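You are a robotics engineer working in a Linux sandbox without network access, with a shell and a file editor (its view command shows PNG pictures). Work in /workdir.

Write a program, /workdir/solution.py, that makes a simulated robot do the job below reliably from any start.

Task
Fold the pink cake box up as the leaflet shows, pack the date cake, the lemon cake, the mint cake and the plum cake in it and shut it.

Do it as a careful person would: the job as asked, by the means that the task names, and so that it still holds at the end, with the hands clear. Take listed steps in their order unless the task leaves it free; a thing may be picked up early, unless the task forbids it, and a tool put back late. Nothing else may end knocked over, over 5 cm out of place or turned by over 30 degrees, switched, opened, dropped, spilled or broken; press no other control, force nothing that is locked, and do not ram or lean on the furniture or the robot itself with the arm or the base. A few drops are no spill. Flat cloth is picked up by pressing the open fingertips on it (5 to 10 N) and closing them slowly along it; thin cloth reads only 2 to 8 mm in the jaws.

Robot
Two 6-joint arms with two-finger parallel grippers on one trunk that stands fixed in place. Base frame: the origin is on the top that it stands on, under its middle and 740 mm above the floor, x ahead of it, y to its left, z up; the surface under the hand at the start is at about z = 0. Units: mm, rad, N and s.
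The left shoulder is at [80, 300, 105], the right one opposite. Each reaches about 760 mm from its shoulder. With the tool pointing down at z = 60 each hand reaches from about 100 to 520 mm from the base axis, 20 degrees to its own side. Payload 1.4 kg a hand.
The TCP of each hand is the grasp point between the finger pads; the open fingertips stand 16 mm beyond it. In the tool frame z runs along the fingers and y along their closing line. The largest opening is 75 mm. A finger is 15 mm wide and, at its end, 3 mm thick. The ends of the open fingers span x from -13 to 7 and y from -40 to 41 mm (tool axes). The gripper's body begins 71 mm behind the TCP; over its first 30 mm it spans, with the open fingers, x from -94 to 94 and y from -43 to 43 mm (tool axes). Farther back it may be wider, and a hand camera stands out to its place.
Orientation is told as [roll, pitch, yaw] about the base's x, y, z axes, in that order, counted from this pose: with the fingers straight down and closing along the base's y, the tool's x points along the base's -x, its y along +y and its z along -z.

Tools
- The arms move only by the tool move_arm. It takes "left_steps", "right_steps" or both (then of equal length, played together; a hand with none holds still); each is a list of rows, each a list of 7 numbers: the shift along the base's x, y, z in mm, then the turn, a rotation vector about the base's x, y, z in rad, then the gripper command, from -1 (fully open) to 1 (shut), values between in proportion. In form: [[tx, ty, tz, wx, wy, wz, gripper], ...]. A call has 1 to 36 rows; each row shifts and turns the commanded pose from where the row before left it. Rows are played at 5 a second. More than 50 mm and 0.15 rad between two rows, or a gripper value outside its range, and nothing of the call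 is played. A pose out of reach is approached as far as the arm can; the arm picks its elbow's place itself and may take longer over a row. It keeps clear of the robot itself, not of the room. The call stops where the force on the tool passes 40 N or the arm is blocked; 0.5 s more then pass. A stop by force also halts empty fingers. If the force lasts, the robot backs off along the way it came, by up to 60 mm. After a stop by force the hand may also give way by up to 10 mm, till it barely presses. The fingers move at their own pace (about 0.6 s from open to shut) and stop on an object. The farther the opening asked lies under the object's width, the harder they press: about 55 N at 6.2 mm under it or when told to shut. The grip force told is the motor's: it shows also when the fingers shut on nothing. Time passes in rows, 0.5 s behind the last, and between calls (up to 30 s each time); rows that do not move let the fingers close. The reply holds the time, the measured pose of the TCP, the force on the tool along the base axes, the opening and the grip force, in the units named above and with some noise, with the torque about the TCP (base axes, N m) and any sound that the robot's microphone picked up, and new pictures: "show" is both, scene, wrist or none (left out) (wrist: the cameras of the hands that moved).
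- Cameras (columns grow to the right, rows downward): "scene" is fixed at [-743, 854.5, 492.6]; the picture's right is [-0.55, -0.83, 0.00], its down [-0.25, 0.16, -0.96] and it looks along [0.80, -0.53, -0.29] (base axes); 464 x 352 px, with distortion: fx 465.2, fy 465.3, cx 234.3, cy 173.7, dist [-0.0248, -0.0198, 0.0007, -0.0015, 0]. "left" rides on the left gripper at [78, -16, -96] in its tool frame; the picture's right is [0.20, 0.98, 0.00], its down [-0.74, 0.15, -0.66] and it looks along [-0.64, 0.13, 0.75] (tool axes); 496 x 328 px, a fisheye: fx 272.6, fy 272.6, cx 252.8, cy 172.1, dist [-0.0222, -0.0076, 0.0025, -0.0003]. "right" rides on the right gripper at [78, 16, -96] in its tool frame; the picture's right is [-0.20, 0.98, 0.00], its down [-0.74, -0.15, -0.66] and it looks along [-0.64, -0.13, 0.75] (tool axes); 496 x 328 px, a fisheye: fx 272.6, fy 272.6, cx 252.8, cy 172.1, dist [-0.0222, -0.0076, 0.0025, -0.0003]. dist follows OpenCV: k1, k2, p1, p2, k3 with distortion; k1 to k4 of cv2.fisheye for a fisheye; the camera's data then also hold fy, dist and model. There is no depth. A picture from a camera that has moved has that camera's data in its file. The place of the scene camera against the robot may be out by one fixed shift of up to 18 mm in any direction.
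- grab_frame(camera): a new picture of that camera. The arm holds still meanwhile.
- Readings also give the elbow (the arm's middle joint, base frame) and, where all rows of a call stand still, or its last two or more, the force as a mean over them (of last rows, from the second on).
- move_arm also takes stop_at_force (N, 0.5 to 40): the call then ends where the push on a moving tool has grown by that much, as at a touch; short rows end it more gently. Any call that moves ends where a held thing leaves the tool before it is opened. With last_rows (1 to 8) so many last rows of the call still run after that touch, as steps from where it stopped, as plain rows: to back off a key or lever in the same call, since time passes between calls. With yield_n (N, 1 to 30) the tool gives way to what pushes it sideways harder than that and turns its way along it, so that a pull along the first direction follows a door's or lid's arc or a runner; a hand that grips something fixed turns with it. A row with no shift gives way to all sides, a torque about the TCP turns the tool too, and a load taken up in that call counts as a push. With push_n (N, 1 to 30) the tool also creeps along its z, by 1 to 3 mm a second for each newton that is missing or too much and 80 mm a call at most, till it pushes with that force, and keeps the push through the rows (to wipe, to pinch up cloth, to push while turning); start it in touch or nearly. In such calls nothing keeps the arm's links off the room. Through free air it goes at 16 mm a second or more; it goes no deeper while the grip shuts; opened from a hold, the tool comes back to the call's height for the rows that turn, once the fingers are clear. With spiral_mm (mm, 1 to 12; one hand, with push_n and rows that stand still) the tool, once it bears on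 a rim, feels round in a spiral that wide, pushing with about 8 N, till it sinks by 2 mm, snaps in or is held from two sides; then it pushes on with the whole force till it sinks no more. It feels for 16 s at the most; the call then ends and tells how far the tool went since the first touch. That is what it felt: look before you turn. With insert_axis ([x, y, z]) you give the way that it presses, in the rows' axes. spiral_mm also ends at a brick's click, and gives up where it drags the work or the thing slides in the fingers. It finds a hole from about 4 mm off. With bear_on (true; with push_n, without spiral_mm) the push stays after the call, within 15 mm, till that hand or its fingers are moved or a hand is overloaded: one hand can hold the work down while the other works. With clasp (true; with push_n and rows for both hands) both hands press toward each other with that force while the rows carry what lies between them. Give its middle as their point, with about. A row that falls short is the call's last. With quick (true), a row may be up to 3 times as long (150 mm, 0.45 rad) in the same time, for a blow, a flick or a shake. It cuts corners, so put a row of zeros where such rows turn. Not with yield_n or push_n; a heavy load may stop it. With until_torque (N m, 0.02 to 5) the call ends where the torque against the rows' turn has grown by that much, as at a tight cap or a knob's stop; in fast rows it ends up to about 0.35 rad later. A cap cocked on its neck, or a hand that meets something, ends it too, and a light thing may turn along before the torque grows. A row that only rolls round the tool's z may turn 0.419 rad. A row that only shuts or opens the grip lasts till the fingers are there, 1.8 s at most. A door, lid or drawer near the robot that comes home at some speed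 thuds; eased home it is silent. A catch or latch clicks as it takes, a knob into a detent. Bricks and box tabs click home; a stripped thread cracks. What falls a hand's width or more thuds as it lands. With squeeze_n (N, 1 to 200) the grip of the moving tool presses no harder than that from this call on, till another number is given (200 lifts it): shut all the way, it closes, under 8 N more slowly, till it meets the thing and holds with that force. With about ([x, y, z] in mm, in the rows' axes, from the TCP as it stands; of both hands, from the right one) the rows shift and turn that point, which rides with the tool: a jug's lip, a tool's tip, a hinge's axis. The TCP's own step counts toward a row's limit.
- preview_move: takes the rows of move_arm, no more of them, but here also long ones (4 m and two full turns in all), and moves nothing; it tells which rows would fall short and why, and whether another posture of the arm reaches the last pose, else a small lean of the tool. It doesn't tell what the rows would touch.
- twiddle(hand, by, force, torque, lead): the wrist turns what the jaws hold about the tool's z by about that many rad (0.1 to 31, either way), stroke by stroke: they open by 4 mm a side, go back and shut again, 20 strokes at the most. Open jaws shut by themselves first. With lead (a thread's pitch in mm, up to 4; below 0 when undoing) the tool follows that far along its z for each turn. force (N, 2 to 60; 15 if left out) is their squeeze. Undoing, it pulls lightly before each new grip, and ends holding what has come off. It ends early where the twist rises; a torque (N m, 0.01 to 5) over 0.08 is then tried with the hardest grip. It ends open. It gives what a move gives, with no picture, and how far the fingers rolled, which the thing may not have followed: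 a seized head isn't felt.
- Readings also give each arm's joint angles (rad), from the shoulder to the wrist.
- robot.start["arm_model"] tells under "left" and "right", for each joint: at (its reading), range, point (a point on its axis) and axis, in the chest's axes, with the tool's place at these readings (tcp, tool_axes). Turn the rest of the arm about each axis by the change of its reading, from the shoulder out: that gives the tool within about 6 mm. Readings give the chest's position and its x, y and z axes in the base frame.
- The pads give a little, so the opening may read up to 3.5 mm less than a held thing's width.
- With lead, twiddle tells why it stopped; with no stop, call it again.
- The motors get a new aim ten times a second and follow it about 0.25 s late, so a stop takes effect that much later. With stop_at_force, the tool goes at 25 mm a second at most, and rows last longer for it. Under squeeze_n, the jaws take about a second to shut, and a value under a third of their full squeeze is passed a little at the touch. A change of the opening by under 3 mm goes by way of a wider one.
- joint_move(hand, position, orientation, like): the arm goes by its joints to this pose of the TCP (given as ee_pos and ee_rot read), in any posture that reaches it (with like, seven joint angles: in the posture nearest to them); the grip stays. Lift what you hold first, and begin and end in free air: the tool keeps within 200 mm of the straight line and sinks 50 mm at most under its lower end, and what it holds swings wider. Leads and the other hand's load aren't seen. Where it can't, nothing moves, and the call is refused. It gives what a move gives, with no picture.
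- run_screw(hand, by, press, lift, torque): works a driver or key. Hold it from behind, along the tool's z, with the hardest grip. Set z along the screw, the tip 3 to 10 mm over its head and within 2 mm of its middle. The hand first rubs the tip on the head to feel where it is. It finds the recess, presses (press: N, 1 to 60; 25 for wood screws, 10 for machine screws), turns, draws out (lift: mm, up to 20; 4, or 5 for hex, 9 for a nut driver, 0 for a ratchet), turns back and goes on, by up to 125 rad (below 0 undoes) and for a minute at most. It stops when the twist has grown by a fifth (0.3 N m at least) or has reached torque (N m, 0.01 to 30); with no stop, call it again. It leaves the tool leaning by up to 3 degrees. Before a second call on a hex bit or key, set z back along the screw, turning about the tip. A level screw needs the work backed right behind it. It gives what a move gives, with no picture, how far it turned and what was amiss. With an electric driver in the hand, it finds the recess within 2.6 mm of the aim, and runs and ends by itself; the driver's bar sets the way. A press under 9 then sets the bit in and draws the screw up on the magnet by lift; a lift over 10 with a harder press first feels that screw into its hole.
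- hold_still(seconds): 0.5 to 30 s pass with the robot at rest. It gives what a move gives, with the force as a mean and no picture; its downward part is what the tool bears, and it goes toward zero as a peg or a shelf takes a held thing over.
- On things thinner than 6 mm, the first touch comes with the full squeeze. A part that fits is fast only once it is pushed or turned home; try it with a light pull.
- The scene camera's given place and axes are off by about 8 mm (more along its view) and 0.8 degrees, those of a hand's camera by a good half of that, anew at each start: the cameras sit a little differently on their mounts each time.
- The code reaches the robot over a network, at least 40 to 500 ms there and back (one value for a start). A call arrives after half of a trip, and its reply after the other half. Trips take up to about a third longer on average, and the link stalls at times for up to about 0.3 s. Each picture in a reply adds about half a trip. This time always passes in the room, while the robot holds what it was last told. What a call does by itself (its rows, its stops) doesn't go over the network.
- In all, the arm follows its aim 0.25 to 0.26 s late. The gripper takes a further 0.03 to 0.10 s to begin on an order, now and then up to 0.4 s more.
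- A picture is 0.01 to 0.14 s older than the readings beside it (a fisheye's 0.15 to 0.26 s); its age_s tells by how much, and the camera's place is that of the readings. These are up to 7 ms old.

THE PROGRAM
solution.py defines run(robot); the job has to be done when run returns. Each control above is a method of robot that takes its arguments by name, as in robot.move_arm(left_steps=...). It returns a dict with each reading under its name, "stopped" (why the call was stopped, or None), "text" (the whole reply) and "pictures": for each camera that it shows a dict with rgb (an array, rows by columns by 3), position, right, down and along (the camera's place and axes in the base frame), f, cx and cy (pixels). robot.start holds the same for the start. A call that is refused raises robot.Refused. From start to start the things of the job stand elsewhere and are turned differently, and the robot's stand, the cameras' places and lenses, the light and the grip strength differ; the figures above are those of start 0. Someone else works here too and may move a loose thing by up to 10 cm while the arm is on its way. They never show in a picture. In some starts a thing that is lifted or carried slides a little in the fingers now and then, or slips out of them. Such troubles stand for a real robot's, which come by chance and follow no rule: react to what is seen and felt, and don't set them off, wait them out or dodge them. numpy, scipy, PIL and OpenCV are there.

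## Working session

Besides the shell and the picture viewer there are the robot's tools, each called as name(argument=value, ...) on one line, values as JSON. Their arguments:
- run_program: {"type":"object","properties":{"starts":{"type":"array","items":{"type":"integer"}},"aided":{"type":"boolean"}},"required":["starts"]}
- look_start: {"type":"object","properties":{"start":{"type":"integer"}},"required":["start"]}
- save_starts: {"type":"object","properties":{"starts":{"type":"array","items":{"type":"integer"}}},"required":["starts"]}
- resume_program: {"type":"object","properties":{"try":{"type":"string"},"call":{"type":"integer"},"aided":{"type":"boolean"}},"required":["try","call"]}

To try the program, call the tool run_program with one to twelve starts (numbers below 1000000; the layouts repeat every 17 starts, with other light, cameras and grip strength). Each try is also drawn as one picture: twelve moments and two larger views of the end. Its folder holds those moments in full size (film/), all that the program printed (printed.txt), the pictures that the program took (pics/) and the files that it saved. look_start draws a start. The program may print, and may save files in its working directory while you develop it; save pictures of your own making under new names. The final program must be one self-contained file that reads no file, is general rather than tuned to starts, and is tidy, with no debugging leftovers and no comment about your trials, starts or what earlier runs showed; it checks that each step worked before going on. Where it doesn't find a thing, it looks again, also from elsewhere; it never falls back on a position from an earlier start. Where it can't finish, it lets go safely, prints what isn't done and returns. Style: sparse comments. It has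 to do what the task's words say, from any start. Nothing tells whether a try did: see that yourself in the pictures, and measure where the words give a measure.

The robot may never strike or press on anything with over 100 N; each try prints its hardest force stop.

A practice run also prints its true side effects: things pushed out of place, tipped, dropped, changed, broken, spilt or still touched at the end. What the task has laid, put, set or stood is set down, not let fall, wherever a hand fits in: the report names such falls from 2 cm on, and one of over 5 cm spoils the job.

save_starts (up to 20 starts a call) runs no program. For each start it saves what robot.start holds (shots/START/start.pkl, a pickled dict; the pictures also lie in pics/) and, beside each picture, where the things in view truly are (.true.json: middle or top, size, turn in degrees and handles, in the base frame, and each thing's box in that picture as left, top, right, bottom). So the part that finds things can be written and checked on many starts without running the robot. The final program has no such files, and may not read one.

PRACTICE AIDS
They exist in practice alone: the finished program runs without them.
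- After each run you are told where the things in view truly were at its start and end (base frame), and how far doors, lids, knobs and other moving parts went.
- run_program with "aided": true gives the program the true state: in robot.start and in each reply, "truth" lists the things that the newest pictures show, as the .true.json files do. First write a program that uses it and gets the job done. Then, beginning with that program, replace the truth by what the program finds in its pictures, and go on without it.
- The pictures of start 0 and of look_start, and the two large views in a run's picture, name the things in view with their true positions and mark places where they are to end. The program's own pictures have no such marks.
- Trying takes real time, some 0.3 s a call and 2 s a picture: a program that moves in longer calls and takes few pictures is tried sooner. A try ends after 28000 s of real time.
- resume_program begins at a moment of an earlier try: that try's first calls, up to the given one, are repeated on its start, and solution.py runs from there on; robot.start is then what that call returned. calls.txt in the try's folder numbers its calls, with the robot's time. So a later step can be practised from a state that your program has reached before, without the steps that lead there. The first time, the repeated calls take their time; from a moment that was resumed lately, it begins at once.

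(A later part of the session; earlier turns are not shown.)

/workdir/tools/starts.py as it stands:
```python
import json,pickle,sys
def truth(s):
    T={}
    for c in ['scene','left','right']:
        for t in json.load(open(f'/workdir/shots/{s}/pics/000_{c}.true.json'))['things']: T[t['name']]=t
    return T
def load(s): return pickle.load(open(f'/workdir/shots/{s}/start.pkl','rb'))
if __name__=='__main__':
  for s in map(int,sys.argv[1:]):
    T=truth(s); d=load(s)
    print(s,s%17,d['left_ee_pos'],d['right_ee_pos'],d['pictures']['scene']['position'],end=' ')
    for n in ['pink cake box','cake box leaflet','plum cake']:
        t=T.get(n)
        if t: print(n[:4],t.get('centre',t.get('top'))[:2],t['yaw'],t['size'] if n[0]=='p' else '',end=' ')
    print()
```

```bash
        return FLAPS[name][0] * np.sin(min(self.angles[name], 90) * DEG) > 17

    def sweep(self, name, top):
        w, middle, _ = FLAPS[name]
        arm, R = self.begin(sweep_task(name, self.angles, top))
        H = self.B @ crease(name, middle)
        (stages, back), extra = sweep_way(w, R, self.angles[name], top), 0
        for stage in stages:
            arm.follow(stage.placed(H, extra))
            extra = extra + arm.settle()
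        self.robot.hold_still(seconds=6)
        arm.follow(back.placed(H))
        ears = {ear: (self.angles[ear] - 3, 8) for ear in PANELS if PANELS[ear][0] == name}
        self.after(arm, **{name: (0.6 * top, 20)}, **ears)

    def fold_flap(self, name):
        least = BENDS[name][0]
        if self.angles[name] >= least - self.setbacks:
            return True
        if not self.gapes(name):
            self.pry(name)
        if self.gapes(name):
            self.sweep(name, self.tops[name])
            if self.angles[name] > least - 25:
                self.tops[name] = min(self.tops[name] + np.clip((least + 4 - self.angles[name]) / 0.6, 0, 18), 168)

    def fold_ear(self, name):
        side = PANELS[name][0]
        if self.angles[name] > (80 if name[0] == 'f' else 87) - self.setbacks:
            return True
        arm, style = self.begin(ear_task(name, self.angles))
        there, back = ear_way(name, *style)
        self.insist(arm, there.placed(self.B), squeeze_n=28)
        self.robot.hold_still(seconds=5)
        self.insist(arm, back.placed(self.B))
        self.after(arm, 10, **{name: (0.58 * style[2], 20), side: (self.angles[side], 6)})

    def front_state(self):
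        return self.angles['front'], self.angles['top'] + self.angles['inner']

    def fold_front(self, name):
        front, bend = self.front_state()
        if front > 75 and bend > 150:
            if sum(arm.clicks for arm in self.arms.values()) < 2:
                arm, R = self.begin(seat_task(self.angles))
                arm.follow(seat_way(R).placed(self.B @ crease(name)))
            for part in TRAY:
                self.belief.expect(part, 90, 0.5)
            return True
        if not self.gapes(name):
            self.pry(name)
        if self.gapes(name):
            self.roll_front()

    def roll_front(self):
        front, bend = self.front_state()

        def whole(*style):
            first = [roll_way(*style, front, bend)] if bend > 15 else [crimp_way(*style, front), roll_way(*style, 32, 35)]
            return joined(*first, fork_way(*style), seat_way(lean(0, *style)))

        arm, style = self.begin(front_task(whole, self.angles))
        if bend <= 15:
            self.insist(arm, crimp_way(*style, front).placed(self.B @ crease('front')), squeeze_n=28)
            self.after(arm, front=(33, 12), top=(32, 15))
            if self.front_state()[1] <= 15:
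                return
            self.approach(arm, roll_way(*style, *self.front_state()).placed(self.B @ crease('front')))
        H = self.B @ crease('front')
        arm.follow(roll_way(*style, *self.front_state()).placed(H), squeeze_n=200)
        self.robot.hold_still(seconds=30)
        close, stroke, leave = pinch_way(*style)
        self.insist(arm, joined(fork_way(*style), close).placed(H))
        for _ in range(3):
            if arm.opening > 10.5:
                self.insist(arm, joined(fork_way(*style)[-1:], close).placed(H))
        self.insist(arm, stroke.placed(H), squeeze_n=6)
        self.insist(arm, leave.placed(H))
        self.insist(arm, seat_way(lean(0, *style), 6).placed(H), squeeze_n=200)
        self.belief.suspect(front=50, top=50, inner=55)
        self.after(arm, front=(90, 20), top=(90, 8), inner=(90, 20))

    def fold_back(self, name):
        total = self.angles[name] + self.angles['lid']
        if self.raised and total > 42:
            return True
        if total < 17:
            arm, style = self.begin(tilt_task(self.angles))
            (there, back), expected = tilt_way(*style), dict(back=(25, 12), lid=(0, 3))
        else:
            arm, style = self.begin(raise_task(self.angles))
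            (there, back), expected, self.raised = raise_way(style, self.angles), dict(back=(45, 12), lid=(12, 8)), True
        self.insist(arm, there.placed(self.B), squeeze_n=200)
        self.robot.hold_still(seconds=7)
        self.insist(arm, back.placed(self.B))
        self.after(arm, 10, **expected)

    @property
    def cakes(self):
        return {name: self.B @ self.packed[name] if name in self.packed else self.room.cakes[name] for name in FLAVOURS}

    def spot_cakes(self, arm, sought):
        """Notes where the cakes in a new picture lie; returns the sought one's pose as seen, or None."""
        sight, found = self.snap(arm), {}
        camera = forward(arm.side, sight.q + self.belief.offsets(arm.side))[0] @ arm.seat
        for name, last in self.cakes.items():
            due = name not in self.packed and sight.shows(sight.view.project(apply(last, 30 * CORNERS), camera), 200).all()
            for reach in [30] + [350] * (name == sought) + [130] * bool(due and name != sought):
                C, (share,) = locate(name, [sight], self.belief, seeds(last[:3, 3], reach, 10, (0, 45)), (6, 6, 3, 0.3))
                if share > (0.17 if name == sought else 0.35):
                    found[name] = turned_like(C, last)
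                    self.note_cake(name, found[name])
                    break
        return found.get(sought)

    def note_cake(self, name, C):
        inside = np.abs(apply(inv(self.B), C[:3, 3])[:2]).max() < 62
        support = CARD if inside else BOARD[2] * (self.room.from_board(C[:3, 3] * (1, 1, 0)) < 0)
        lies = C[2, 3] < support + 14
        C = pose((support - C[2, 3]) * lies * Z) @ C
        for table in self.packed, self.room.cakes:
            table.pop(name, None)
        if inside and lies:
            self.packed[name] = inv(self.B) @ C
        else:
            self.room.cakes[name] = C

    def find_cake(self, name):
        """Looks for a cake where it was last, then elsewhere."""
        last, box, board = (T[:3, 3] for T in (self.cakes[name], self.B, self.room.board))
        for target in last, (box + last) / 2, box, board, *(last + 90 * ring(4)):
            arm = self.arms[nearer_side(target)]
            with suppress(Trouble):
                self.look_at(arm, target + CAKE * Z)
            if self.spot_cakes(arm, name) is not None:
                return
        raise Trouble(f'the {name} cake is not to be seen')

    def pack(self, count):
        if len(self.packed) >= count:
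            return True
        self.let_go()
        name = min(self.room.cakes, key=lambda name: min(norm(self.cakes[name][:3, 3] - foot) for foot in FOOT.values()))
        if self.rounds == 0 and count == 1 or self.setbacks > 1:
            self.find_cake(name)
            self.arrange(pack_task(self.room, self.angles))
        C, others = self.cakes[name], [T for other, T in self.cakes.items() if other != name]
        plan = plan_packing(self.room, C, others)
        if plan:
            self.carry(name, *plan)
        else:
            self.find_cake(name)
            self.pull(plan_pull(self.room, self.cakes[name], others))
            self.find_cake(name)

    def pull(self, plan):
        arm = self.arms[plan.side]
        self.clear_for(arm.side, plan.way)
        self.approach(arm, plan.way)
        arm.follow(plan.way)

    def carry(self, name, side, place, pick, drop):
        arm, planned, B = self.arms[side], self.cakes[name], self.B
        above = [Way(T[:3, :3], WIDE).to(apply(T, TIP) + LIFT) for T in (pick, drop)]
        self.clear_for(side, joined(*above))
        self.approach(arm, above[0])
        C = self.spot_cakes(arm, name)
        if C is None:
            return self.find_cake(name)
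        if norm(apply(C, CAKE * CORNERS) - apply(planned, CAKE * CORNERS)).max() > 30:
            return
        C[2, 3] = planned[2, 3] + np.clip(0.7 * (C[2, 3] - planned[2, 3]), -6, 6)
        pick = C @ inv(planned) @ pick
        tip = apply(pick, TIP)
        arm.follow(Way(pick[:3, :3], WIDE).to(tip + 35 * Z).to(tip, speed=8).to(opening=52).to(shut=True).to().to().to().to().to(), squeeze_n=20)
        if not 46 < arm.opening < 57:
            raise Trouble(f'the {name} cake was missed')
        arm.laden = True
        try:
            arm.follow(Way(pick[:3, :3]).to(tip + LIFT, speed=12))
            self.approach(arm, above[1])
            sight, held = self.snap(arm), arm.T @ inv(pick) @ C
            self.belief.stir(3)
            self.belief.update(sight)
            seen, (share,) = locate(name, [sight], self.belief, seeds(held[:3, 3], 8, 8, [heading(held) / DEG]), (4, 4, 4, 0.05))
            slid = np.clip(seen[:3, 3] - (arm.T @ inv(pick) @ C)[:3, 3], -15, 15) * (share > 0.15)
            place, drop = (self.B @ inv(B) @ T for T in (place, drop))
            self.set_down(arm, pose(-slid) @ drop)
            self.note_cake(name, place)
        except Trouble:
            if arm.opening > 40 and arm.laden:
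                self.approach(arm, above[0])
                self.set_down(arm, pick)
            arm.laden = False
            self.retreat(arm, WIDE, 80)
        self.find_cake(name)

    def set_down(self, arm, T):
        tip = apply(T, TIP)
        way = Way(T[:3, :3], 52).to(tip + 25 * Z, speed=12).to(tip, -3 * Z, speed=6).to()
        arm.follow(way)
        arm.laden = False
        arm.follow(way[-1:].to(opening=59).to().to().to(tip + LIFT, speed=12)[1:])

    def shut(self, name):
        total = self.angles['back'] + self.angles[name]
        if total > 175 - self.setbacks:
            return True
        plan = self.arrange(shut_task(self.angles))
        arm, style, R = self.arms[plan.side], plan.way.style, (inv(plan.B) @ plan.hold)[:3, :3]
        self.clear_for(arm.side, plan.way.placed(self.B))
        waiting = guide_way(R, 72, self.angles['tuck']).placed(self.B @ pose(10 * X))
        self.clear_for(arm.other.side, waiting)
        self.approach(arm.other, waiting)
        self.approach(arm, plan.way.placed(self.B))
        if self.see(arm):
            self.approach(arm, plan.way.placed(self.B))
        B, lag = self.B, 0
        arm.follow(reach_behind(style, self.angles, max(total, 160)).placed(B))
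        if total < 167:
            self.after(arm.other, back=(89, 2), lid=(70, 6))
            lag = 160 - self.angles['back'] - self.angles[name]
            if lag > 18:
                raise Trouble('the lid sticks')
            arm.follow(push_way(style, 0, 160, 162 + lag, 0.8).placed(B))
            self.after(arm.other, lid=(72, 3))
            guide = guide_way(R, self.angles[name], self.angles['tuck']).placed(self.B)
            self.approach(arm.other, guide)
            arm.other.follow(guide)
            arm.follow(push_way(style, 0, 162 + lag, 172 + lag, 4).placed(B))
            arm.other.follow(guide[1::-1])
        way = push_way(style, 0, 172 + lag, 180 + lag, 5)
        arm.follow(way.placed(B))
        self.robot.hold_still(seconds=12)
        arm.follow(way[-1:].to().to(way.last['p'] + 70 * Z).placed(B))
        self.withdraw()
        self.robot.hold_still(seconds=15)
        self.belief.suspect(back=55, lid=55)
        self.look_at(arm, apply(self.B, vec(40, 0, 48)))
        self.after(arm, 8, back=(88, 8), lid=(90, 20))
''')
sub('ways',"(angle > tuck) * (40 + SPRING * (angle - tuck)) / 25","(angle > tuck) * (10 + SPRING * (angle - tuck)) / 25")
open('/workdir/src/LIB','w').write('kin cam box arms room see find plan ways cakes hands survey job\n')
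s=open('/workdir/src/dev.py').read()
s=s[:s.index('class Dev(Job)')]+'''class Dev(Job):
    def __init__(s, robot):
        s.spy = Spy(robot)
        Job.__init__(s, s.spy)
        s.L, s.R = s.arms['left'], s.arms['right']
        globals()['D'] = s
    known = property(lambda s: s.spy.known)
    def peek(s, *cams):
        for c in cams: s.spy.grab_frame(camera=getattr(c, 'side', c))
    def snap(s, arm):
        s.spy.quiet = True; sight = Job.snap(s, arm); s.spy.quiet = False
        sight.entry = s.spy.log[-1]
        sight.entry['keep'] = dict(tag='', side=arm.side, q=sight.q, seat=arm.seat, mount=arm.mount, range=sight.range, view=sight.view.__dict__, offsets=s.belief.offsets(arm.side), things=dict(s.spy.things), known=dict(s.known), B=s.spy.B)
        return sight
    names = ()
    def see(s, arm, *names):
        s.names = names
        try: return Job.see(s, arm, *names)
        finally: s.names = ()
    def report(s, sight, share):
        b = s.belief; a = s.angles; names = s.names; T = s.spy.B
        if T is None: return print('   #%d see %s %.2f h%.1f' % (s.spy.n, sight.side[0], share, b.haze(sight, names)), xyh(s.B), *['%s %.0f~%.0f' % (k, a[k], b.doubt(k)) for k in names])
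        D = inv(T) @ s.B
        print('   #%d see %s %.2f h%.1f' % (s.spy.n, sight.side[0], share, b.haze(sight, names)), xyh(T), 'd(%.0f,%.0f,%.1f)' % (*D[:2, 3], heading(D) / DEG),
              *['%s %.0f(%+.0f~%.0f)' % (k, s.known.get(k, 0), a[k] - s.known.get(k, 0), b.doubt(k)) + '?' * (k not in s.spy.fresh) for k in NAMES[1:] if k in names or k in s.spy.fresh and abs(a[k] - s.known[k]) > 7])
    def arrange(s, task):
        t = time.process_time(); plan = Job.arrange(s, task); s.note('  plan ' + traceback.extract_stack()[-3].name + ' %.0fs' % (time.process_time() - t), plan); return plan
    def achieve(s, step, name):
        def logged(s, name):
            s.mark(s.spy.n)
            try: done = step(s, name)
            except Trouble as e: print('  TROUBLE #%d' % s.spy.n, str(e)[:90], [f.name for f in traceback.extract_tb(e.__traceback__)][1:]); raise
            print('DONE' if done else ' again', step.__name__, name, '#%d' % s.spy.n, 't%.0f cpu%.0f' % (s.L.reply['time'], time.process_time()), {k: round(v) for k, v in (s.known or s.angles).items() if abs(v) > 1.5 and not (k in TRAY and abs(v - 90) < 4)} if done else ''); return done
        Job.achieve(s, logged, name)
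    def recover(s, name):
        try: Job.recover(s, name)
        except Trouble as e: print('  TROUBLE in recover #%d' % s.spy.n, str(e)[:90]); raise
    def note_cake(s, name, C):
        t = s.spy.things.get(name + ' cake'); Job.note_cake(s, name, C)
        print('   #%d cake' % s.spy.n, name, xyh(C), 'z%.0f' % C[2, 3], 'in' + xyh(s.packed[name]) if name in s.packed else '', *(['true', vec(*t['centre']) - 11 * Z, t['yaw'], t.get('tilt') or ''] if t else []))
    def carry(s, name, side, place, pick, drop):
        print('  carry', name, side, xyh(inv(s.B) @ place), 'tilt %.0f' % (np.arccos(-pick[2, 2]) / DEG)); Job.carry(s, name, side, place, pick, drop)
    def pull(s, plan): s.note('  pull', plan); Job.pull(s, plan)
    def note(s, tag, plan):
        print(tag, xyh(plan.B), plan.side, *['z%s x%s' % (v[:3, 2], v[:3, 0]) if isinstance(v, np.ndarray) and v.ndim == 2 else '%.0f' % v if isinstance(v, float) else v for v in (plan.way.style if isinstance(plan.way.style, tuple) else [plan.way.style])], round(plan.score), '' if plan.hold is None else 'hold %s' % apply(inv(plan.B) @ plan.hold, TIP)[:2].round())
    def mark(s, tag):
        own = {k: v for k, v in s.__dict__.items() if k not in ('robot', 'spy', 'arms', 'L', 'R', 'holding', 'belief', 'steps')}
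        s.spy.marks[tag] = pickle.dumps(dict(n=s.spy.n, known=dict(s.known), things=dict(s.spy.things), B=s.spy.B, holding=s.holding and s.holding.side, belief=s.belief.__dict__, own=dict(own, room={k: v for k, v in s.room.__dict__.items() if k != 'belief'}), left=len(s.steps),
                                arms={h: {k: v for k, v in a.__dict__.items() if k not in ('robot', 'other', 'belief', 'view', 'rest')} for h, a in s.arms.items()}))
    def resume(s, run, tag):
        m = pickle.loads(pickle.load(open(f'/workdir/runs/{run}/marks.pkl', 'rb'))[tag])
        s.spy.n, s.spy.known, s.spy.things, s.spy.B = m['n'] + s.spy.extra, m['known'], m['things'], m['B']
        s.belief.__dict__.update(m['belief']); s.steps = s.steps[-m['left']:]
        for h, a in s.arms.items(): a.__dict__.update(m['arms'][h])
        s.__dict__.update(m['own']); s.room = Room.__new__(Room); s.room.__dict__.update(m['own']['room'], belief=s.belief); s.holding = m['holding'] and s.arms[m['holding']]
    def rep(s, arm, H, tag=''):
        w = arm.at; p = apply(inv(H), arm.tip(w['finger']))
        print('   #%d' % s.spy.n, tag, 'tip', p, 'err', p - apply(inv(H), w['p']), 'F', (H[:3, :3].T @ arm.force).round(), 'o', arm.opening, 'g', arm.reply[arm.side + '_grip_force'])
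    def stepwise(s, arm, way, H, cuts=None, cams=None):
        cuts = range(1, len(way.points)) if cuts is None else cuts
        for i, j in zip([0, *cuts], [*cuts, None]):
            s.insist(arm, way[i:j].placed(H))
            s.rep(arm, H); s.peek(*(cams or [arm]))

_update, _stir = Belief.update, Belief.stir
def _logged_update(b, sight):
    prior = pickle.dumps(b.__dict__); share = _update(b, sight)
    if b is D.belief and hasattr(sight, 'entry'):
        sight.entry['keep'].update(prior=prior, post=pickle.dumps(b.__dict__), share=share, names=D.names); D.report(sight, share)
    return share
def _logged_stir(b, shift, B=None, creases=0.0):
    if B is not None and shift: print('  slide', xyh(b.box(b.x)[0]), '->', xyh(B))
    _stir(b, shift, B, creases)
Belief.update, Belief.stir = _logged_update, _logged_stir

def run(robot):
    d = Dev(robot)
    try: main(d)
    except Exception: print('END', traceback.format_exc()[-700:])
    finally:
        pickle.dump(d.spy.log, open('log.pkl', 'wb')); pickle.dump(d.spy.marks, open('marks.pkl', 'wb')); print(' ' * 3000)
'''
s=s.replace("s.log.append(dict(r, n=s.n, call=name))","s.log.append(dict(r, n=s.n, call=name, kw=kw))")
open('/workdir/src/dev.py','w').write(s)
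open('/workdir/src/t1.py','w').write('''
def main(d):
    d.survey()
    print('survey', xyh(d.room.leaflet), xyh(d.room.board), [(t['centre'][:2], t['yaw']) for k, t in d.spy.things.items() if k in ('cake box leaflet', 'cake board')])
    d.work()
    print('END all done')
''')
s=open('/workdir/tools/lib.py').read()
s=s.replace("    return Room(flat(l[0],l[1],l[2]*DEG),flat(m[0],m[1],np.arctan2(v[1],v[0])+np.pi/4),b),B","""    d=starts.load(s); hands=np.vstack([vec(*d[h+'_ee_pos'])+40*CORNERS for h in SIGN])
    things={n:pose(9*Z)@flat(*T[n+' cake']['centre'][:2],T[n+' cake']['yaw']*DEG) for n in FLAVOURS}
    return Room(dict(things,leaflet=flat(l[0],l[1],l[2]*DEG),board=flat(m[0],m[1],np.arctan2(v[1],v[0])+np.pi/4)),b,hands),B""").replace("15:(600,-160,175)","15:(675,-134,174)").replace("room=round(room.for_arm(P).min())","room=np.min(room.gaps(P,True),-1).round()").replace("TRAY=dict","FOLDED=dict").replace("dict(TRAY,","dict(FOLDED,")
open('/workdir/tools/lib.py','w').write(s)
E
tools/b.sh t1; python3 - <<'E'
exec(open('/workdir/tools/kept.py').read())
print(kept((109,13))[9].things['cake box leaflet'])
E
```

```text
{'name': 'cake box leaflet', 'centre': [220.0, -560.0, 133.0], 'size': [420.0, 193.0, 265.0], 'yaw': 120.0, 'tilt': 0, 'foot_top_z': [0.0, 265.0]}
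```

```bash
cd /workdir && ls && cat src/LIB && wc src/*.py && cat tools/b.sh && cat src/t1.py && cat tools/lib.py
```

```text
__pycache__
old
old_ways_078.py
pics
runs
shots
solution.py
src
src_109
start0
tools
view
kin cam box arms room see find plan ways cakes hands survey job
   212   1042   9296 src/arms.py
    64    408   2936 src/box.py
   102    798   5616 src/cakes.py
    68    421   2781 src/cam.py
   119    998   8405 src/dev.py
    94    710   4610 src/find.py
   193   1071   9857 src/hands.py
   324   1539  15291 src/job.py
   171    904   5687 src/kin.py
   217   1540  11164 src/plan.py
    61    495   2972 src/prim.py
   126    874   6086 src/room.py
   234   1992  14208 src/see.py
    66    360   3138 src/survey.py
     6     25    235 src/t1.py
    37    314   2400 src/t2.py
    46    222   1946 src/t3.py
   279   2219  14418 src/ways.py
  2419  15932 121046 total
#!/bin/bash
cd /workdir; cat $(for f in $(cat src/LIB) dev "$@"; do echo src/$f.py; done) > solution.py; python3 -m py_compile solution.py

def main(d):
    d.survey()
    print('survey', xyh(d.room.leaflet), xyh(d.room.board), [(t['centre'][:2], t['yaw']) for k, t in d.spy.things.items() if k in ('cake box leaflet', 'cake board')])
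    d.work()
    print('END all done')
import sys,pickle,glob,json,os
sys.path.insert(0,'/workdir/tools')
from mont import mont
import starts
for _f in open('/workdir/src/LIB').read().split(): exec(compile(open(f'/workdir/src/{_f}.py').read(),_f+'.py','exec'))
np.set_printoptions(precision=2,suppress=True,linewidth=170)
def rundir(n=None):
    if isinstance(n,tuple): return '/workdir/runs/%03d_start%d'%n
    return sorted(glob.glob('/workdir/runs/*' if n is None else f'/workdir/runs/{int(n):03d}_*'),key=lambda s:int(os.path.basename(s).split('_')[0]))[-1]
def log(n=None): return pickle.load(open(rundir(n)+'/log.pkl','rb'))
def bgr(a): return np.ascontiguousarray(a[...,::-1])
LEAF={6:(560,-160,175),13:(330,-560,125),15:(675,-134,174)}
def layout(s):
    T=starts.truth(s); t=T['pink cake box']; B=flat(*t['centre'][:2],(t['yaw']-90)*DEG)
    t=T.get('cake box leaflet'); l=(*t['centre'][:2],t['yaw']) if t else LEAF[s]
    c=np.array([T[n+' cake']['centre'] for n in('date','lemon','mint','plum')]); m=c.mean(0); v=c[0]-m
    b=Belief(); b.stir(0,B)
    d=starts.load(s); hands=np.vstack([vec(*d[h+'_ee_pos'])+40*CORNERS for h in SIGN])
    things={n:pose(9*Z)@flat(*T[n+' cake']['centre'][:2],T[n+' cake']['yaw']*DEG) for n in FLAVOURS}
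    return Room(dict(things,leaflet=flat(l[0],l[1],l[2]*DEG),board=flat(m[0],m[1],np.arctan2(v[1],v[0])+np.pi/4)),b,hands),B
ALL=[0,1,2,20,4,5,6,7,8,9,10,11,12,13,14,15,16]
def xyh(B): return '(%d,%d,%d)'%(B[0,3],B[1,3],heading(B)/DEG)

def why(room, side, B, way):
    """the limiting terms of ease for one way"""
    keys=way.keys(); T=B@keys.poses(); op=keys.openings(); F=np.array([w['force'] for w in keys.points])@B[:3,:3].T
    q,reach=inverse(side,T); tips=T[:,:3,3]+T[:,:3,:3]@TIP; J=jacobian(side,q,tips)[...,:3]; bend=dot(J,F[:,None])/STIFFNESS
    P=spheres(side,q,op); lim=np.minimum(q-Q_LO,Q_HI-q)
    return dict(reach=round(200*reach.min()),joint=int(lim.min(0).argmin()),jl=round(200*lim.min()),leaf=round((from_leaflet(P,room.leaflet)-8-RADII).min()),room=np.min(room.gaps(P,True),-1).round(),defl=round(3*(98-norm((J*bend[...,None]).sum(-2))).min()))
FOLDED=dict({n:0 for n in PANELS},**{n:90 for n in('side+','side-','fear+','fear-','bear+','bear-','front','top','inner')})
FLAPPED=dict(FOLDED,**{'wing+':75,'wing-':75,'tuck':88})
```

```bash
cd /workdir && cat src/job.py src/survey.py
```

```text
# crease: the angle that it must keep, how far it is bent for that at first
BENDS = {'side+': (77, 133), 'side-': (77, 133), 'wing+': (88, 152), 'wing-': (88, 152), 'tuck': (66, 126)}
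TRAY = 'front', 'top', 'inner', 'side+', 'side-', 'fear+', 'fear-'


class Job(Survey):
    """Each step does one piece of its work and looks at the result; it returns True once nothing is left to do."""

    def __init__(self, robot):
        super().__init__(robot)
        self.tops, self.packed, self.rounds, self.raised = {name: top for name, (_, top) in BENDS.items()}, {}, 0, False
        ears = 'fear+', 'fear-', 'bear+', 'bear-'
        self.steps = [(what, step, name) for what, step, names in (
            ('folding the sides up', Job.fold_flap, ('side+', 'side-')), ('folding the ears in', Job.fold_ear, ears),
            ('rolling the front wall in', Job.fold_front, ('front',)), ("folding the lid's wings and flap up", Job.fold_flap, ('wing+', 'wing-', 'tuck')),
            ('raising the back wall', Job.fold_back, ('back',)), ('packing the cakes', Job.pack, (1, 2, 3, 4)),
            ('shutting the lid', Job.shut, ('lid',))) for name in names]

    def work(self):
        while self.steps:
            self.achieve(*self.steps[0][1:])
            del self.steps[0]

    def achieve(self, step, name):
        trouble, self.setbacks = None, 0
        for self.rounds in range(10):
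            try:
                if trouble:
                    self.recover(name)
                    trouble = None
                if step(self, name):
                    return
                self.setbacks += self.rounds > 0
            except Trouble as error:
                trouble, self.setbacks = error, self.setbacks + 1
        raise trouble or Trouble('the card does not stay as it is folded')

    def withdraw(self):
        """Lets go of everything and lifts both hands clear."""
        for arm in sorted(self.arms.values(), key=lambda arm: arm is self.holding):
            arm.laden = False
            self.retreat(arm, 0 if arm.opening < 1 else min(arm.opening + 25, WIDE))
        self.holding = None
        for arm in self.arms.values():
            with suppress(Trouble):
                self.park(arm)

    def recover(self, name):
        self.withdraw()
        names = [name] if name in PANELS and name not in self.belief.fixed else []
        self.after(self.arms[nearer_side(self.B[:3, 3])], 15, **{name: (self.angles[name], 25) for name in names})

    def after(self, arm, shift=4, **expected):
        """Looks at what a piece of work has done; expected: crease -> (angle, doubt)."""
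        self.belief.suspect()
        self.belief.stir(shift, creases=2)
        for name, (angle, doubt) in expected.items():
            self.belief.expect(name, angle, doubt)
        return self.see(arm, *[name for name in expected if expected[name][1] > 8])

    def nudge(self, arm, H, down, against):
        """Brings a pad against a flat panel's edge; returns the crease's frame as the finger has felt it."""
        self.approach(arm, down.placed(H))
        arm.follow(down.placed(H))
        H = pose(np.clip(arm.miss[2], -8, 8) * Z) @ H
        arm.follow(against.placed(H))
        return pose(np.clip(arm.miss, -8, 8)) @ H

    def pry(self, name):
        w, middle, _ = FLAPS[name]
        arm, (R, push) = self.begin(pry_task(name, self.angles))
        start = self.B
        for _ in range(3):
            H = self.nudge(arm, self.B @ crease(name, middle), *nudge_way(w, R, push))
            arm.follow(pry_way(w, R, push).placed(H))
            self.after(arm, **{name: (20, 20)}, **({'top': (8, 10)} if name == 'front' else {}))
            if self.gapes(name) or norm(apply(inv(start) @ self.B, 150 * CORNERS) - 150 * CORNERS).max() > 25:
                break

    def gapes(self, name):
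        if name == 'front':
            return front_edge(*self.front_state())[2] > 28 or self.front_state()[1] > 60
        return FLAPS[name][0] * np.sin(min(self.angles[name], 90) * DEG) > 17

    def sweep(self, name, top):
        w, middle, _ = FLAPS[name]
        arm, R = self.begin(sweep_task(name, self.angles, top))
        H = self.B @ crease(name, middle)
        (stages, back), extra = sweep_way(w, R, self.angles[name], top), 0
        for stage in stages:
            arm.follow(stage.placed(H, extra))
            extra = extra + arm.settle()
        self.robot.hold_still(seconds=6)
        arm.follow(back.placed(H))
        ears = {ear: (self.angles[ear] - 3, 8) for ear in PANELS if PANELS[ear][0] == name}
        self.after(arm, **{name: (0.6 * top, 20)}, **ears)

    def fold_flap(self, name):
        least = BENDS[name][0]
        if self.angles[name] >= least - self.setbacks:
            return True
        if not self.gapes(name):
            self.pry(name)
        if self.gapes(name):
            self.sweep(name, self.tops[name])
            if self.angles[name] > least - 25:
                self.tops[name] = min(self.tops[name] + np.clip((least + 4 - self.angles[name]) / 0.6, 0, 18), 168)

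    def fold_ear(self, name):
        side = PANELS[name][0]
        if self.angles[name] > (80 if name[0] == 'f' else 87) - self.setbacks:
            return True
        arm, style = self.begin(ear_task(name, self.angles))
        there, back = ear_way(name, *style)
        self.insist(arm, there.placed(self.B), squeeze_n=28)
        self.robot.hold_still(seconds=5)
        self.insist(arm, back.placed(self.B))
        self.after(arm, 10, **{name: (0.58 * style[2], 20), side: (self.angles[side], 6)})

    def front_state(self):
        return self.angles['front'], self.angles['top'] + self.angles['inner']

    def fold_front(self, name):
        front, bend = self.front_state()
        if front > 75 and bend > 150:
            if sum(arm.clicks for arm in self.arms.values()) < 2:
                arm, R = self.begin(seat_task(self.angles))
                arm.follow(seat_way(R).placed(self.B @ crease(name)))
            for part in TRAY:
                self.belief.expect(part, 90, 0.5)
            return True
        if not self.gapes(name):
            self.pry(name)
        if self.gapes(name):
            self.roll_front()

    def roll_front(self):
        front, bend = self.front_state()

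        def whole(*style):
            first = [roll_way(*style, front, bend)] if bend > 15 else [crimp_way(*style, front), roll_way(*style, 32, 35)]
            return joined(*first, fork_way(*style), seat_way(lean(0, *style)))

        arm, style = self.begin(front_task(whole, self.angles))
        if bend <= 15:
            self.insist(arm, crimp_way(*style, front).placed(self.B @ crease('front')), squeeze_n=28)
            self.after(arm, front=(33, 12), top=(32, 15))
            if self.front_state()[1] <= 15:
                return
            self.approach(arm, roll_way(*style, *self.front_state()).placed(self.B @ crease('front')))
        H = self.B @ crease('front')
        arm.follow(roll_way(*style, *self.front_state()).placed(H), squeeze_n=200)
        self.robot.hold_still(seconds=30)
        close, stroke, leave = pinch_way(*style)
        self.insist(arm, joined(fork_way(*style), close).placed(H))
        for _ in range(3):
            if arm.opening > 10.5:
                self.insist(arm, joined(fork_way(*style)[-1:], close).placed(H))
        self.insist(arm, stroke.placed(H), squeeze_n=6)
        self.insist(arm, leave.placed(H))
        self.insist(arm, seat_way(lean(0, *style), 6).placed(H), squeeze_n=200)
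        self.belief.suspect(front=50, top=50, inner=55)
        self.after(arm, front=(90, 20), top=(90, 8), inner=(90, 20))

    def fold_back(self, name):
        total = self.angles[name] + self.angles['lid']
        if self.raised and total > 42:
            return True
        if total < 17:
            arm, style = self.begin(tilt_task(self.angles))
            (there, back), expected = tilt_way(*style), dict(back=(25, 12), lid=(0, 3))
        else:
            arm, style = self.begin(raise_task(self.angles))
            (there, back), expected, self.raised = raise_way(style, self.angles), dict(back=(45, 12), lid=(12, 8)), True
        self.insist(arm, there.placed(self.B), squeeze_n=200)
        self.robot.hold_still(seconds=7)
        self.insist(arm, back.placed(self.B))
        self.after(arm, 10, **expected)

    @property
    def cakes(self):
        return {name: self.B @ self.packed[name] if name in self.packed else self.room.cakes[name] for name in FLAVOURS}

    def spot_cakes(self, arm, sought):
        """Notes where the cakes in a new picture lie; returns the sought one's pose as seen, or None."""
        sight, found = self.snap(arm), {}
        camera = forward(arm.side, sight.q + self.belief.offsets(arm.side))[0] @ arm.seat
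        for name, last in self.cakes.items():
            due = name not in self.packed and sight.shows(sight.view.project(apply(last, 30 * CORNERS), camera), 200).all()
            for reach in [30] + [350] * (name == sought) + [130] * bool(due and name != sought):
                C, (share,) = locate(name, [sight], self.belief, seeds(last[:3, 3], reach, 10, (0, 45)), (6, 6, 3, 0.3))
                if share > (0.17 if name == sought else 0.35):
                    found[name] = turned_like(C, last)
                    self.note_cake(name, found[name])
                    break
        return found.get(sought)

    def note_cake(self, name, C):
        inside = np.abs(apply(inv(self.B), C[:3, 3])[:2]).max() < 62
        support = CARD if inside else BOARD[2] * (self.room.from_board(C[:3, 3] * (1, 1, 0)) < 0)
        lies = C[2, 3] < support + 14
        C = pose((support - C[2, 3]) * lies * Z) @ C
        for table in self.packed, self.room.cakes:
            table.pop(name, None)
        if inside and lies:
            self.packed[name] = inv(self.B) @ C
        else:
            self.room.cakes[name] = C

    def find_cake(self, name):
        """Looks for a cake where it was last, then elsewhere."""
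        last, box, board = (T[:3, 3] for T in (self.cakes[name], self.B, self.room.board))
        for target in last, (box + last) / 2, box, board, *(last + 90 * ring(4)):
            arm = self.arms[nearer_side(target)]
            with suppress(Trouble):
                self.look_at(arm, target + CAKE * Z)
            if self.spot_cakes(arm, name) is not None:
                return
        raise Trouble(f'the {name} cake is not to be seen')

    def pack(self, count):
        if len(self.packed) >= count:
            return True
        self.let_go()
        name = min(self.room.cakes, key=lambda name: min(norm(self.cakes[name][:3, 3] - foot) for foot in FOOT.values()))
        if self.rounds == 0 and count == 1 or self.setbacks > 1:
            self.find_cake(name)
            self.arrange(pack_task(self.room, self.angles))
        C, others = self.cakes[name], [T for other, T in self.cakes.items() if other != name]
        plan = plan_packing(self.room, C, others)
        if plan:
            self.carry(name, *plan)
        else:
            self.find_cake(name)
            self.pull(plan_pull(self.room, self.cakes[name], others))
            self.find_cake(name)

    def pull(self, plan):
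        arm = self.arms[plan.side]
        self.clear_for(arm.side, plan.way)
        self.approach(arm, plan.way)
        arm.follow(plan.way)

    def carry(self, name, side, place, pick, drop):
        arm, planned, B = self.arms[side], self.cakes[name], self.B
        above = [Way(T[:3, :3], WIDE).to(apply(T, TIP) + LIFT) for T in (pick, drop)]
        self.clear_for(side, joined(*above))
        self.approach(arm, above[0])
        C = self.spot_cakes(arm, name)
        if C is None:
            return self.find_cake(name)
        if norm(apply(C, CAKE * CORNERS) - apply(planned, CAKE * CORNERS)).max() > 30:
            return
        C[2, 3] = planned[2, 3] + np.clip(0.7 * (C[2, 3] - planned[2, 3]), -6, 6)
        pick = C @ inv(planned) @ pick
        tip = apply(pick, TIP)
        arm.follow(Way(pick[:3, :3], WIDE).to(tip + 35 * Z).to(tip, speed=8).to(opening=52).to(shut=True).to().to().to().to().to(), squeeze_n=20)
        if not 46 < arm.opening < 57:
            raise Trouble(f'the {name} cake was missed')
        arm.laden = True
        try:
            arm.follow(Way(pick[:3, :3]).to(tip + LIFT, speed=12))
            self.approach(arm, above[1])
            sight, held = self.snap(arm), arm.T @ inv(pick) @ C
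            self.belief.stir(3)
            self.belief.update(sight)
            seen, (share,) = locate(name, [sight], self.belief, seeds(held[:3, 3], 8, 8, [heading(held) / DEG]), (4, 4, 4, 0.05))
            slid = np.clip(seen[:3, 3] - (arm.T @ inv(pick) @ C)[:3, 3], -15, 15) * (share > 0.15)
            place, drop = (self.B @ inv(B) @ T for T in (place, drop))
            self.set_down(arm, pose(-slid) @ drop)
            self.note_cake(name, place)
        except Trouble:
            if arm.opening > 40 and arm.laden:
                self.approach(arm, above[0])
                self.set_down(arm, pick)
            arm.laden = False
            self.retreat(arm, WIDE, 80)
        self.find_cake(name)

    def set_down(self, arm, T):
        tip = apply(T, TIP)
        way = Way(T[:3, :3], 52).to(tip + 25 * Z, speed=12).to(tip, -3 * Z, speed=6).to()
        arm.follow(way)
        arm.laden = False
        arm.follow(way[-1:].to(opening=59).to().to().to(tip + LIFT, speed=12)[1:])

    def shut(self, name):
        total = self.angles['back'] + self.angles[name]
        if total > 175 - self.setbacks:
            return True
        plan = self.arrange(shut_task(self.angles))
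        arm, style, R = self.arms[plan.side], plan.way.style, (inv(plan.B) @ plan.hold)[:3, :3]
        self.clear_for(arm.side, plan.way.placed(self.B))
        waiting = guide_way(R, 72, self.angles['tuck']).placed(self.B @ pose(10 * X))
        self.clear_for(arm.other.side, waiting)
        self.approach(arm.other, waiting)
        self.approach(arm, plan.way.placed(self.B))
        if self.see(arm):
            self.approach(arm, plan.way.placed(self.B))
        B, lag = self.B, 0
        arm.follow(reach_behind(style, self.angles, max(total, 160)).placed(B))
        if total < 167:
            self.after(arm.other, back=(89, 2), lid=(70, 6))
            lag = 160 - self.angles['back'] - self.angles[name]
            if lag > 18:
                raise Trouble('the lid sticks')
            arm.follow(push_way(style, 0, 160, 162 + lag, 0.8).placed(B))
            self.after(arm.other, lid=(72, 3))
            guide = guide_way(R, self.angles[name], self.angles['tuck']).placed(self.B)
            self.approach(arm.other, guide)
            arm.other.follow(guide)
            arm.follow(push_way(style, 0, 162 + lag, 172 + lag, 4).placed(B))
            arm.other.follow(guide[1::-1])
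        way = push_way(style, 0, 172 + lag, 180 + lag, 5)
        arm.follow(way.placed(B))
        self.robot.hold_still(seconds=12)
        arm.follow(way[-1:].to().to(way.last['p'] + 70 * Z).placed(B))
        self.withdraw()
        self.robot.hold_still(seconds=15)
        self.belief.suspect(back=55, lid=55)
        self.look_at(arm, apply(self.B, vec(40, 0, 48)))
        self.after(arm, 8, back=(88, 8), lid=(90, 20))


LOOKOUT = vec(0, 0, 0.97, 1.5, np.pi / 2, 0)
# turn of the arm toward the other one, roll of the hand
LOOKS = [((0, 1.75), (0, 0), (0.87, 0), (0.87, -1.75), (0.25, -1.75)), ((0.55, -0.9), (0.45, 0), (0.6, 1.75), (0.25, 0.9))]


def find_blank(sights, belief):
    def fit(B):
        trial = Belief()
        trial.stir(0, B)
        return np.mean([trial.update(sights[k]) for k in np.argsort(-shares)[:2]]), B

    B, shares = locate('box', sights, belief, seeds(200 * X, 560, 40, range(0, 360, 12)), (20, 20, 0, 0.1))
    share, B = max(fit(B), fit(B @ flat(-151.5, 0, np.pi)), key=lambda pair: pair[0])
    if share < 0.7:
        raise Trouble('the box was not found')
    belief.stir(0, B)
    counts = np.array([len(belief.slopes(sight, belief.x)[1]) for sight in sights])
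    for k in np.argsort(-counts)[:sum(counts > 40)]:
        belief.update(sights[k])


def find_things(sights, belief, things=None):
    things = dict(things or {name: locate(name, sights, belief, seeds(300 * X, 750, step, turns), (15, 15, 0, 0.1))[0]
                             for name, step, turns in (('leaflet', 30, range(0, 360, 10)), ('board', 20, range(0, 90, 15)))})
    for name in 'leaflet', 'board':
        places = seeds(things[name][:3, 3], 260, 10, heading(things[name]) / DEG + vec(-4, 0, 4))
        things[name], shares = locate(name, sights, belief, places, (8, 8, 0, 0.04))
        if shares.sum() < 0.4:
            raise Trouble(f'the {name} was not found')
    for name in FLAVOURS:
        things[name] = locate(name, sights, belief, seeds(apply(things['board'], BOARD * Z), 100, 10, (0, 45)), (6, 6, 0, 0.3))[0]
    return things


class Survey(Hands):
    def survey(self):
        """Looks round from above all that stands on the table, then at the box from near, which also tells each arm's errors."""
        hands = np.vstack([arm.tip() + 40 * CORNERS for arm in self.arms.values()])
        lookouts, sights = {arm: np.r_[arm.q[0], LOOKOUT[1:]] for arm in self.arms.values()}, []
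        for arm, q in lookouts.items():
            arm.swing([q], WIDE)
        for looks in LOOKS:
            for arm, q in lookouts.items():
                shots = []
                for turn, roll in looks:
                    arm.swing([q + (turn, 0, 0, 0, 0, roll)], WIDE)
                    shots.append(self.snap(arm))
                arm.seat = camera_seat([shot.view for shot in shots], arm.mount)
                sights += [self.sight(arm, shot.q, shot.view) for shot in shots]
            try:
                find_blank(sights, self.belief)
                things = find_things(sights, self.belief)
                break
            except Trouble:
                if looks is LOOKS[-1]:
                    raise
        self.room = Room(things, self.belief, hands)
        for arm in self.arms.values():
            for x in 60, -150:
                with suppress(Trouble):
                    self.look_at(arm, apply(self.B, x * X))
                    sights.append(self.snap(arm))
                    self.belief.update(sights[-1])
        self.room = Room(find_things(sights, self.belief, things), self.belief, hands)
```

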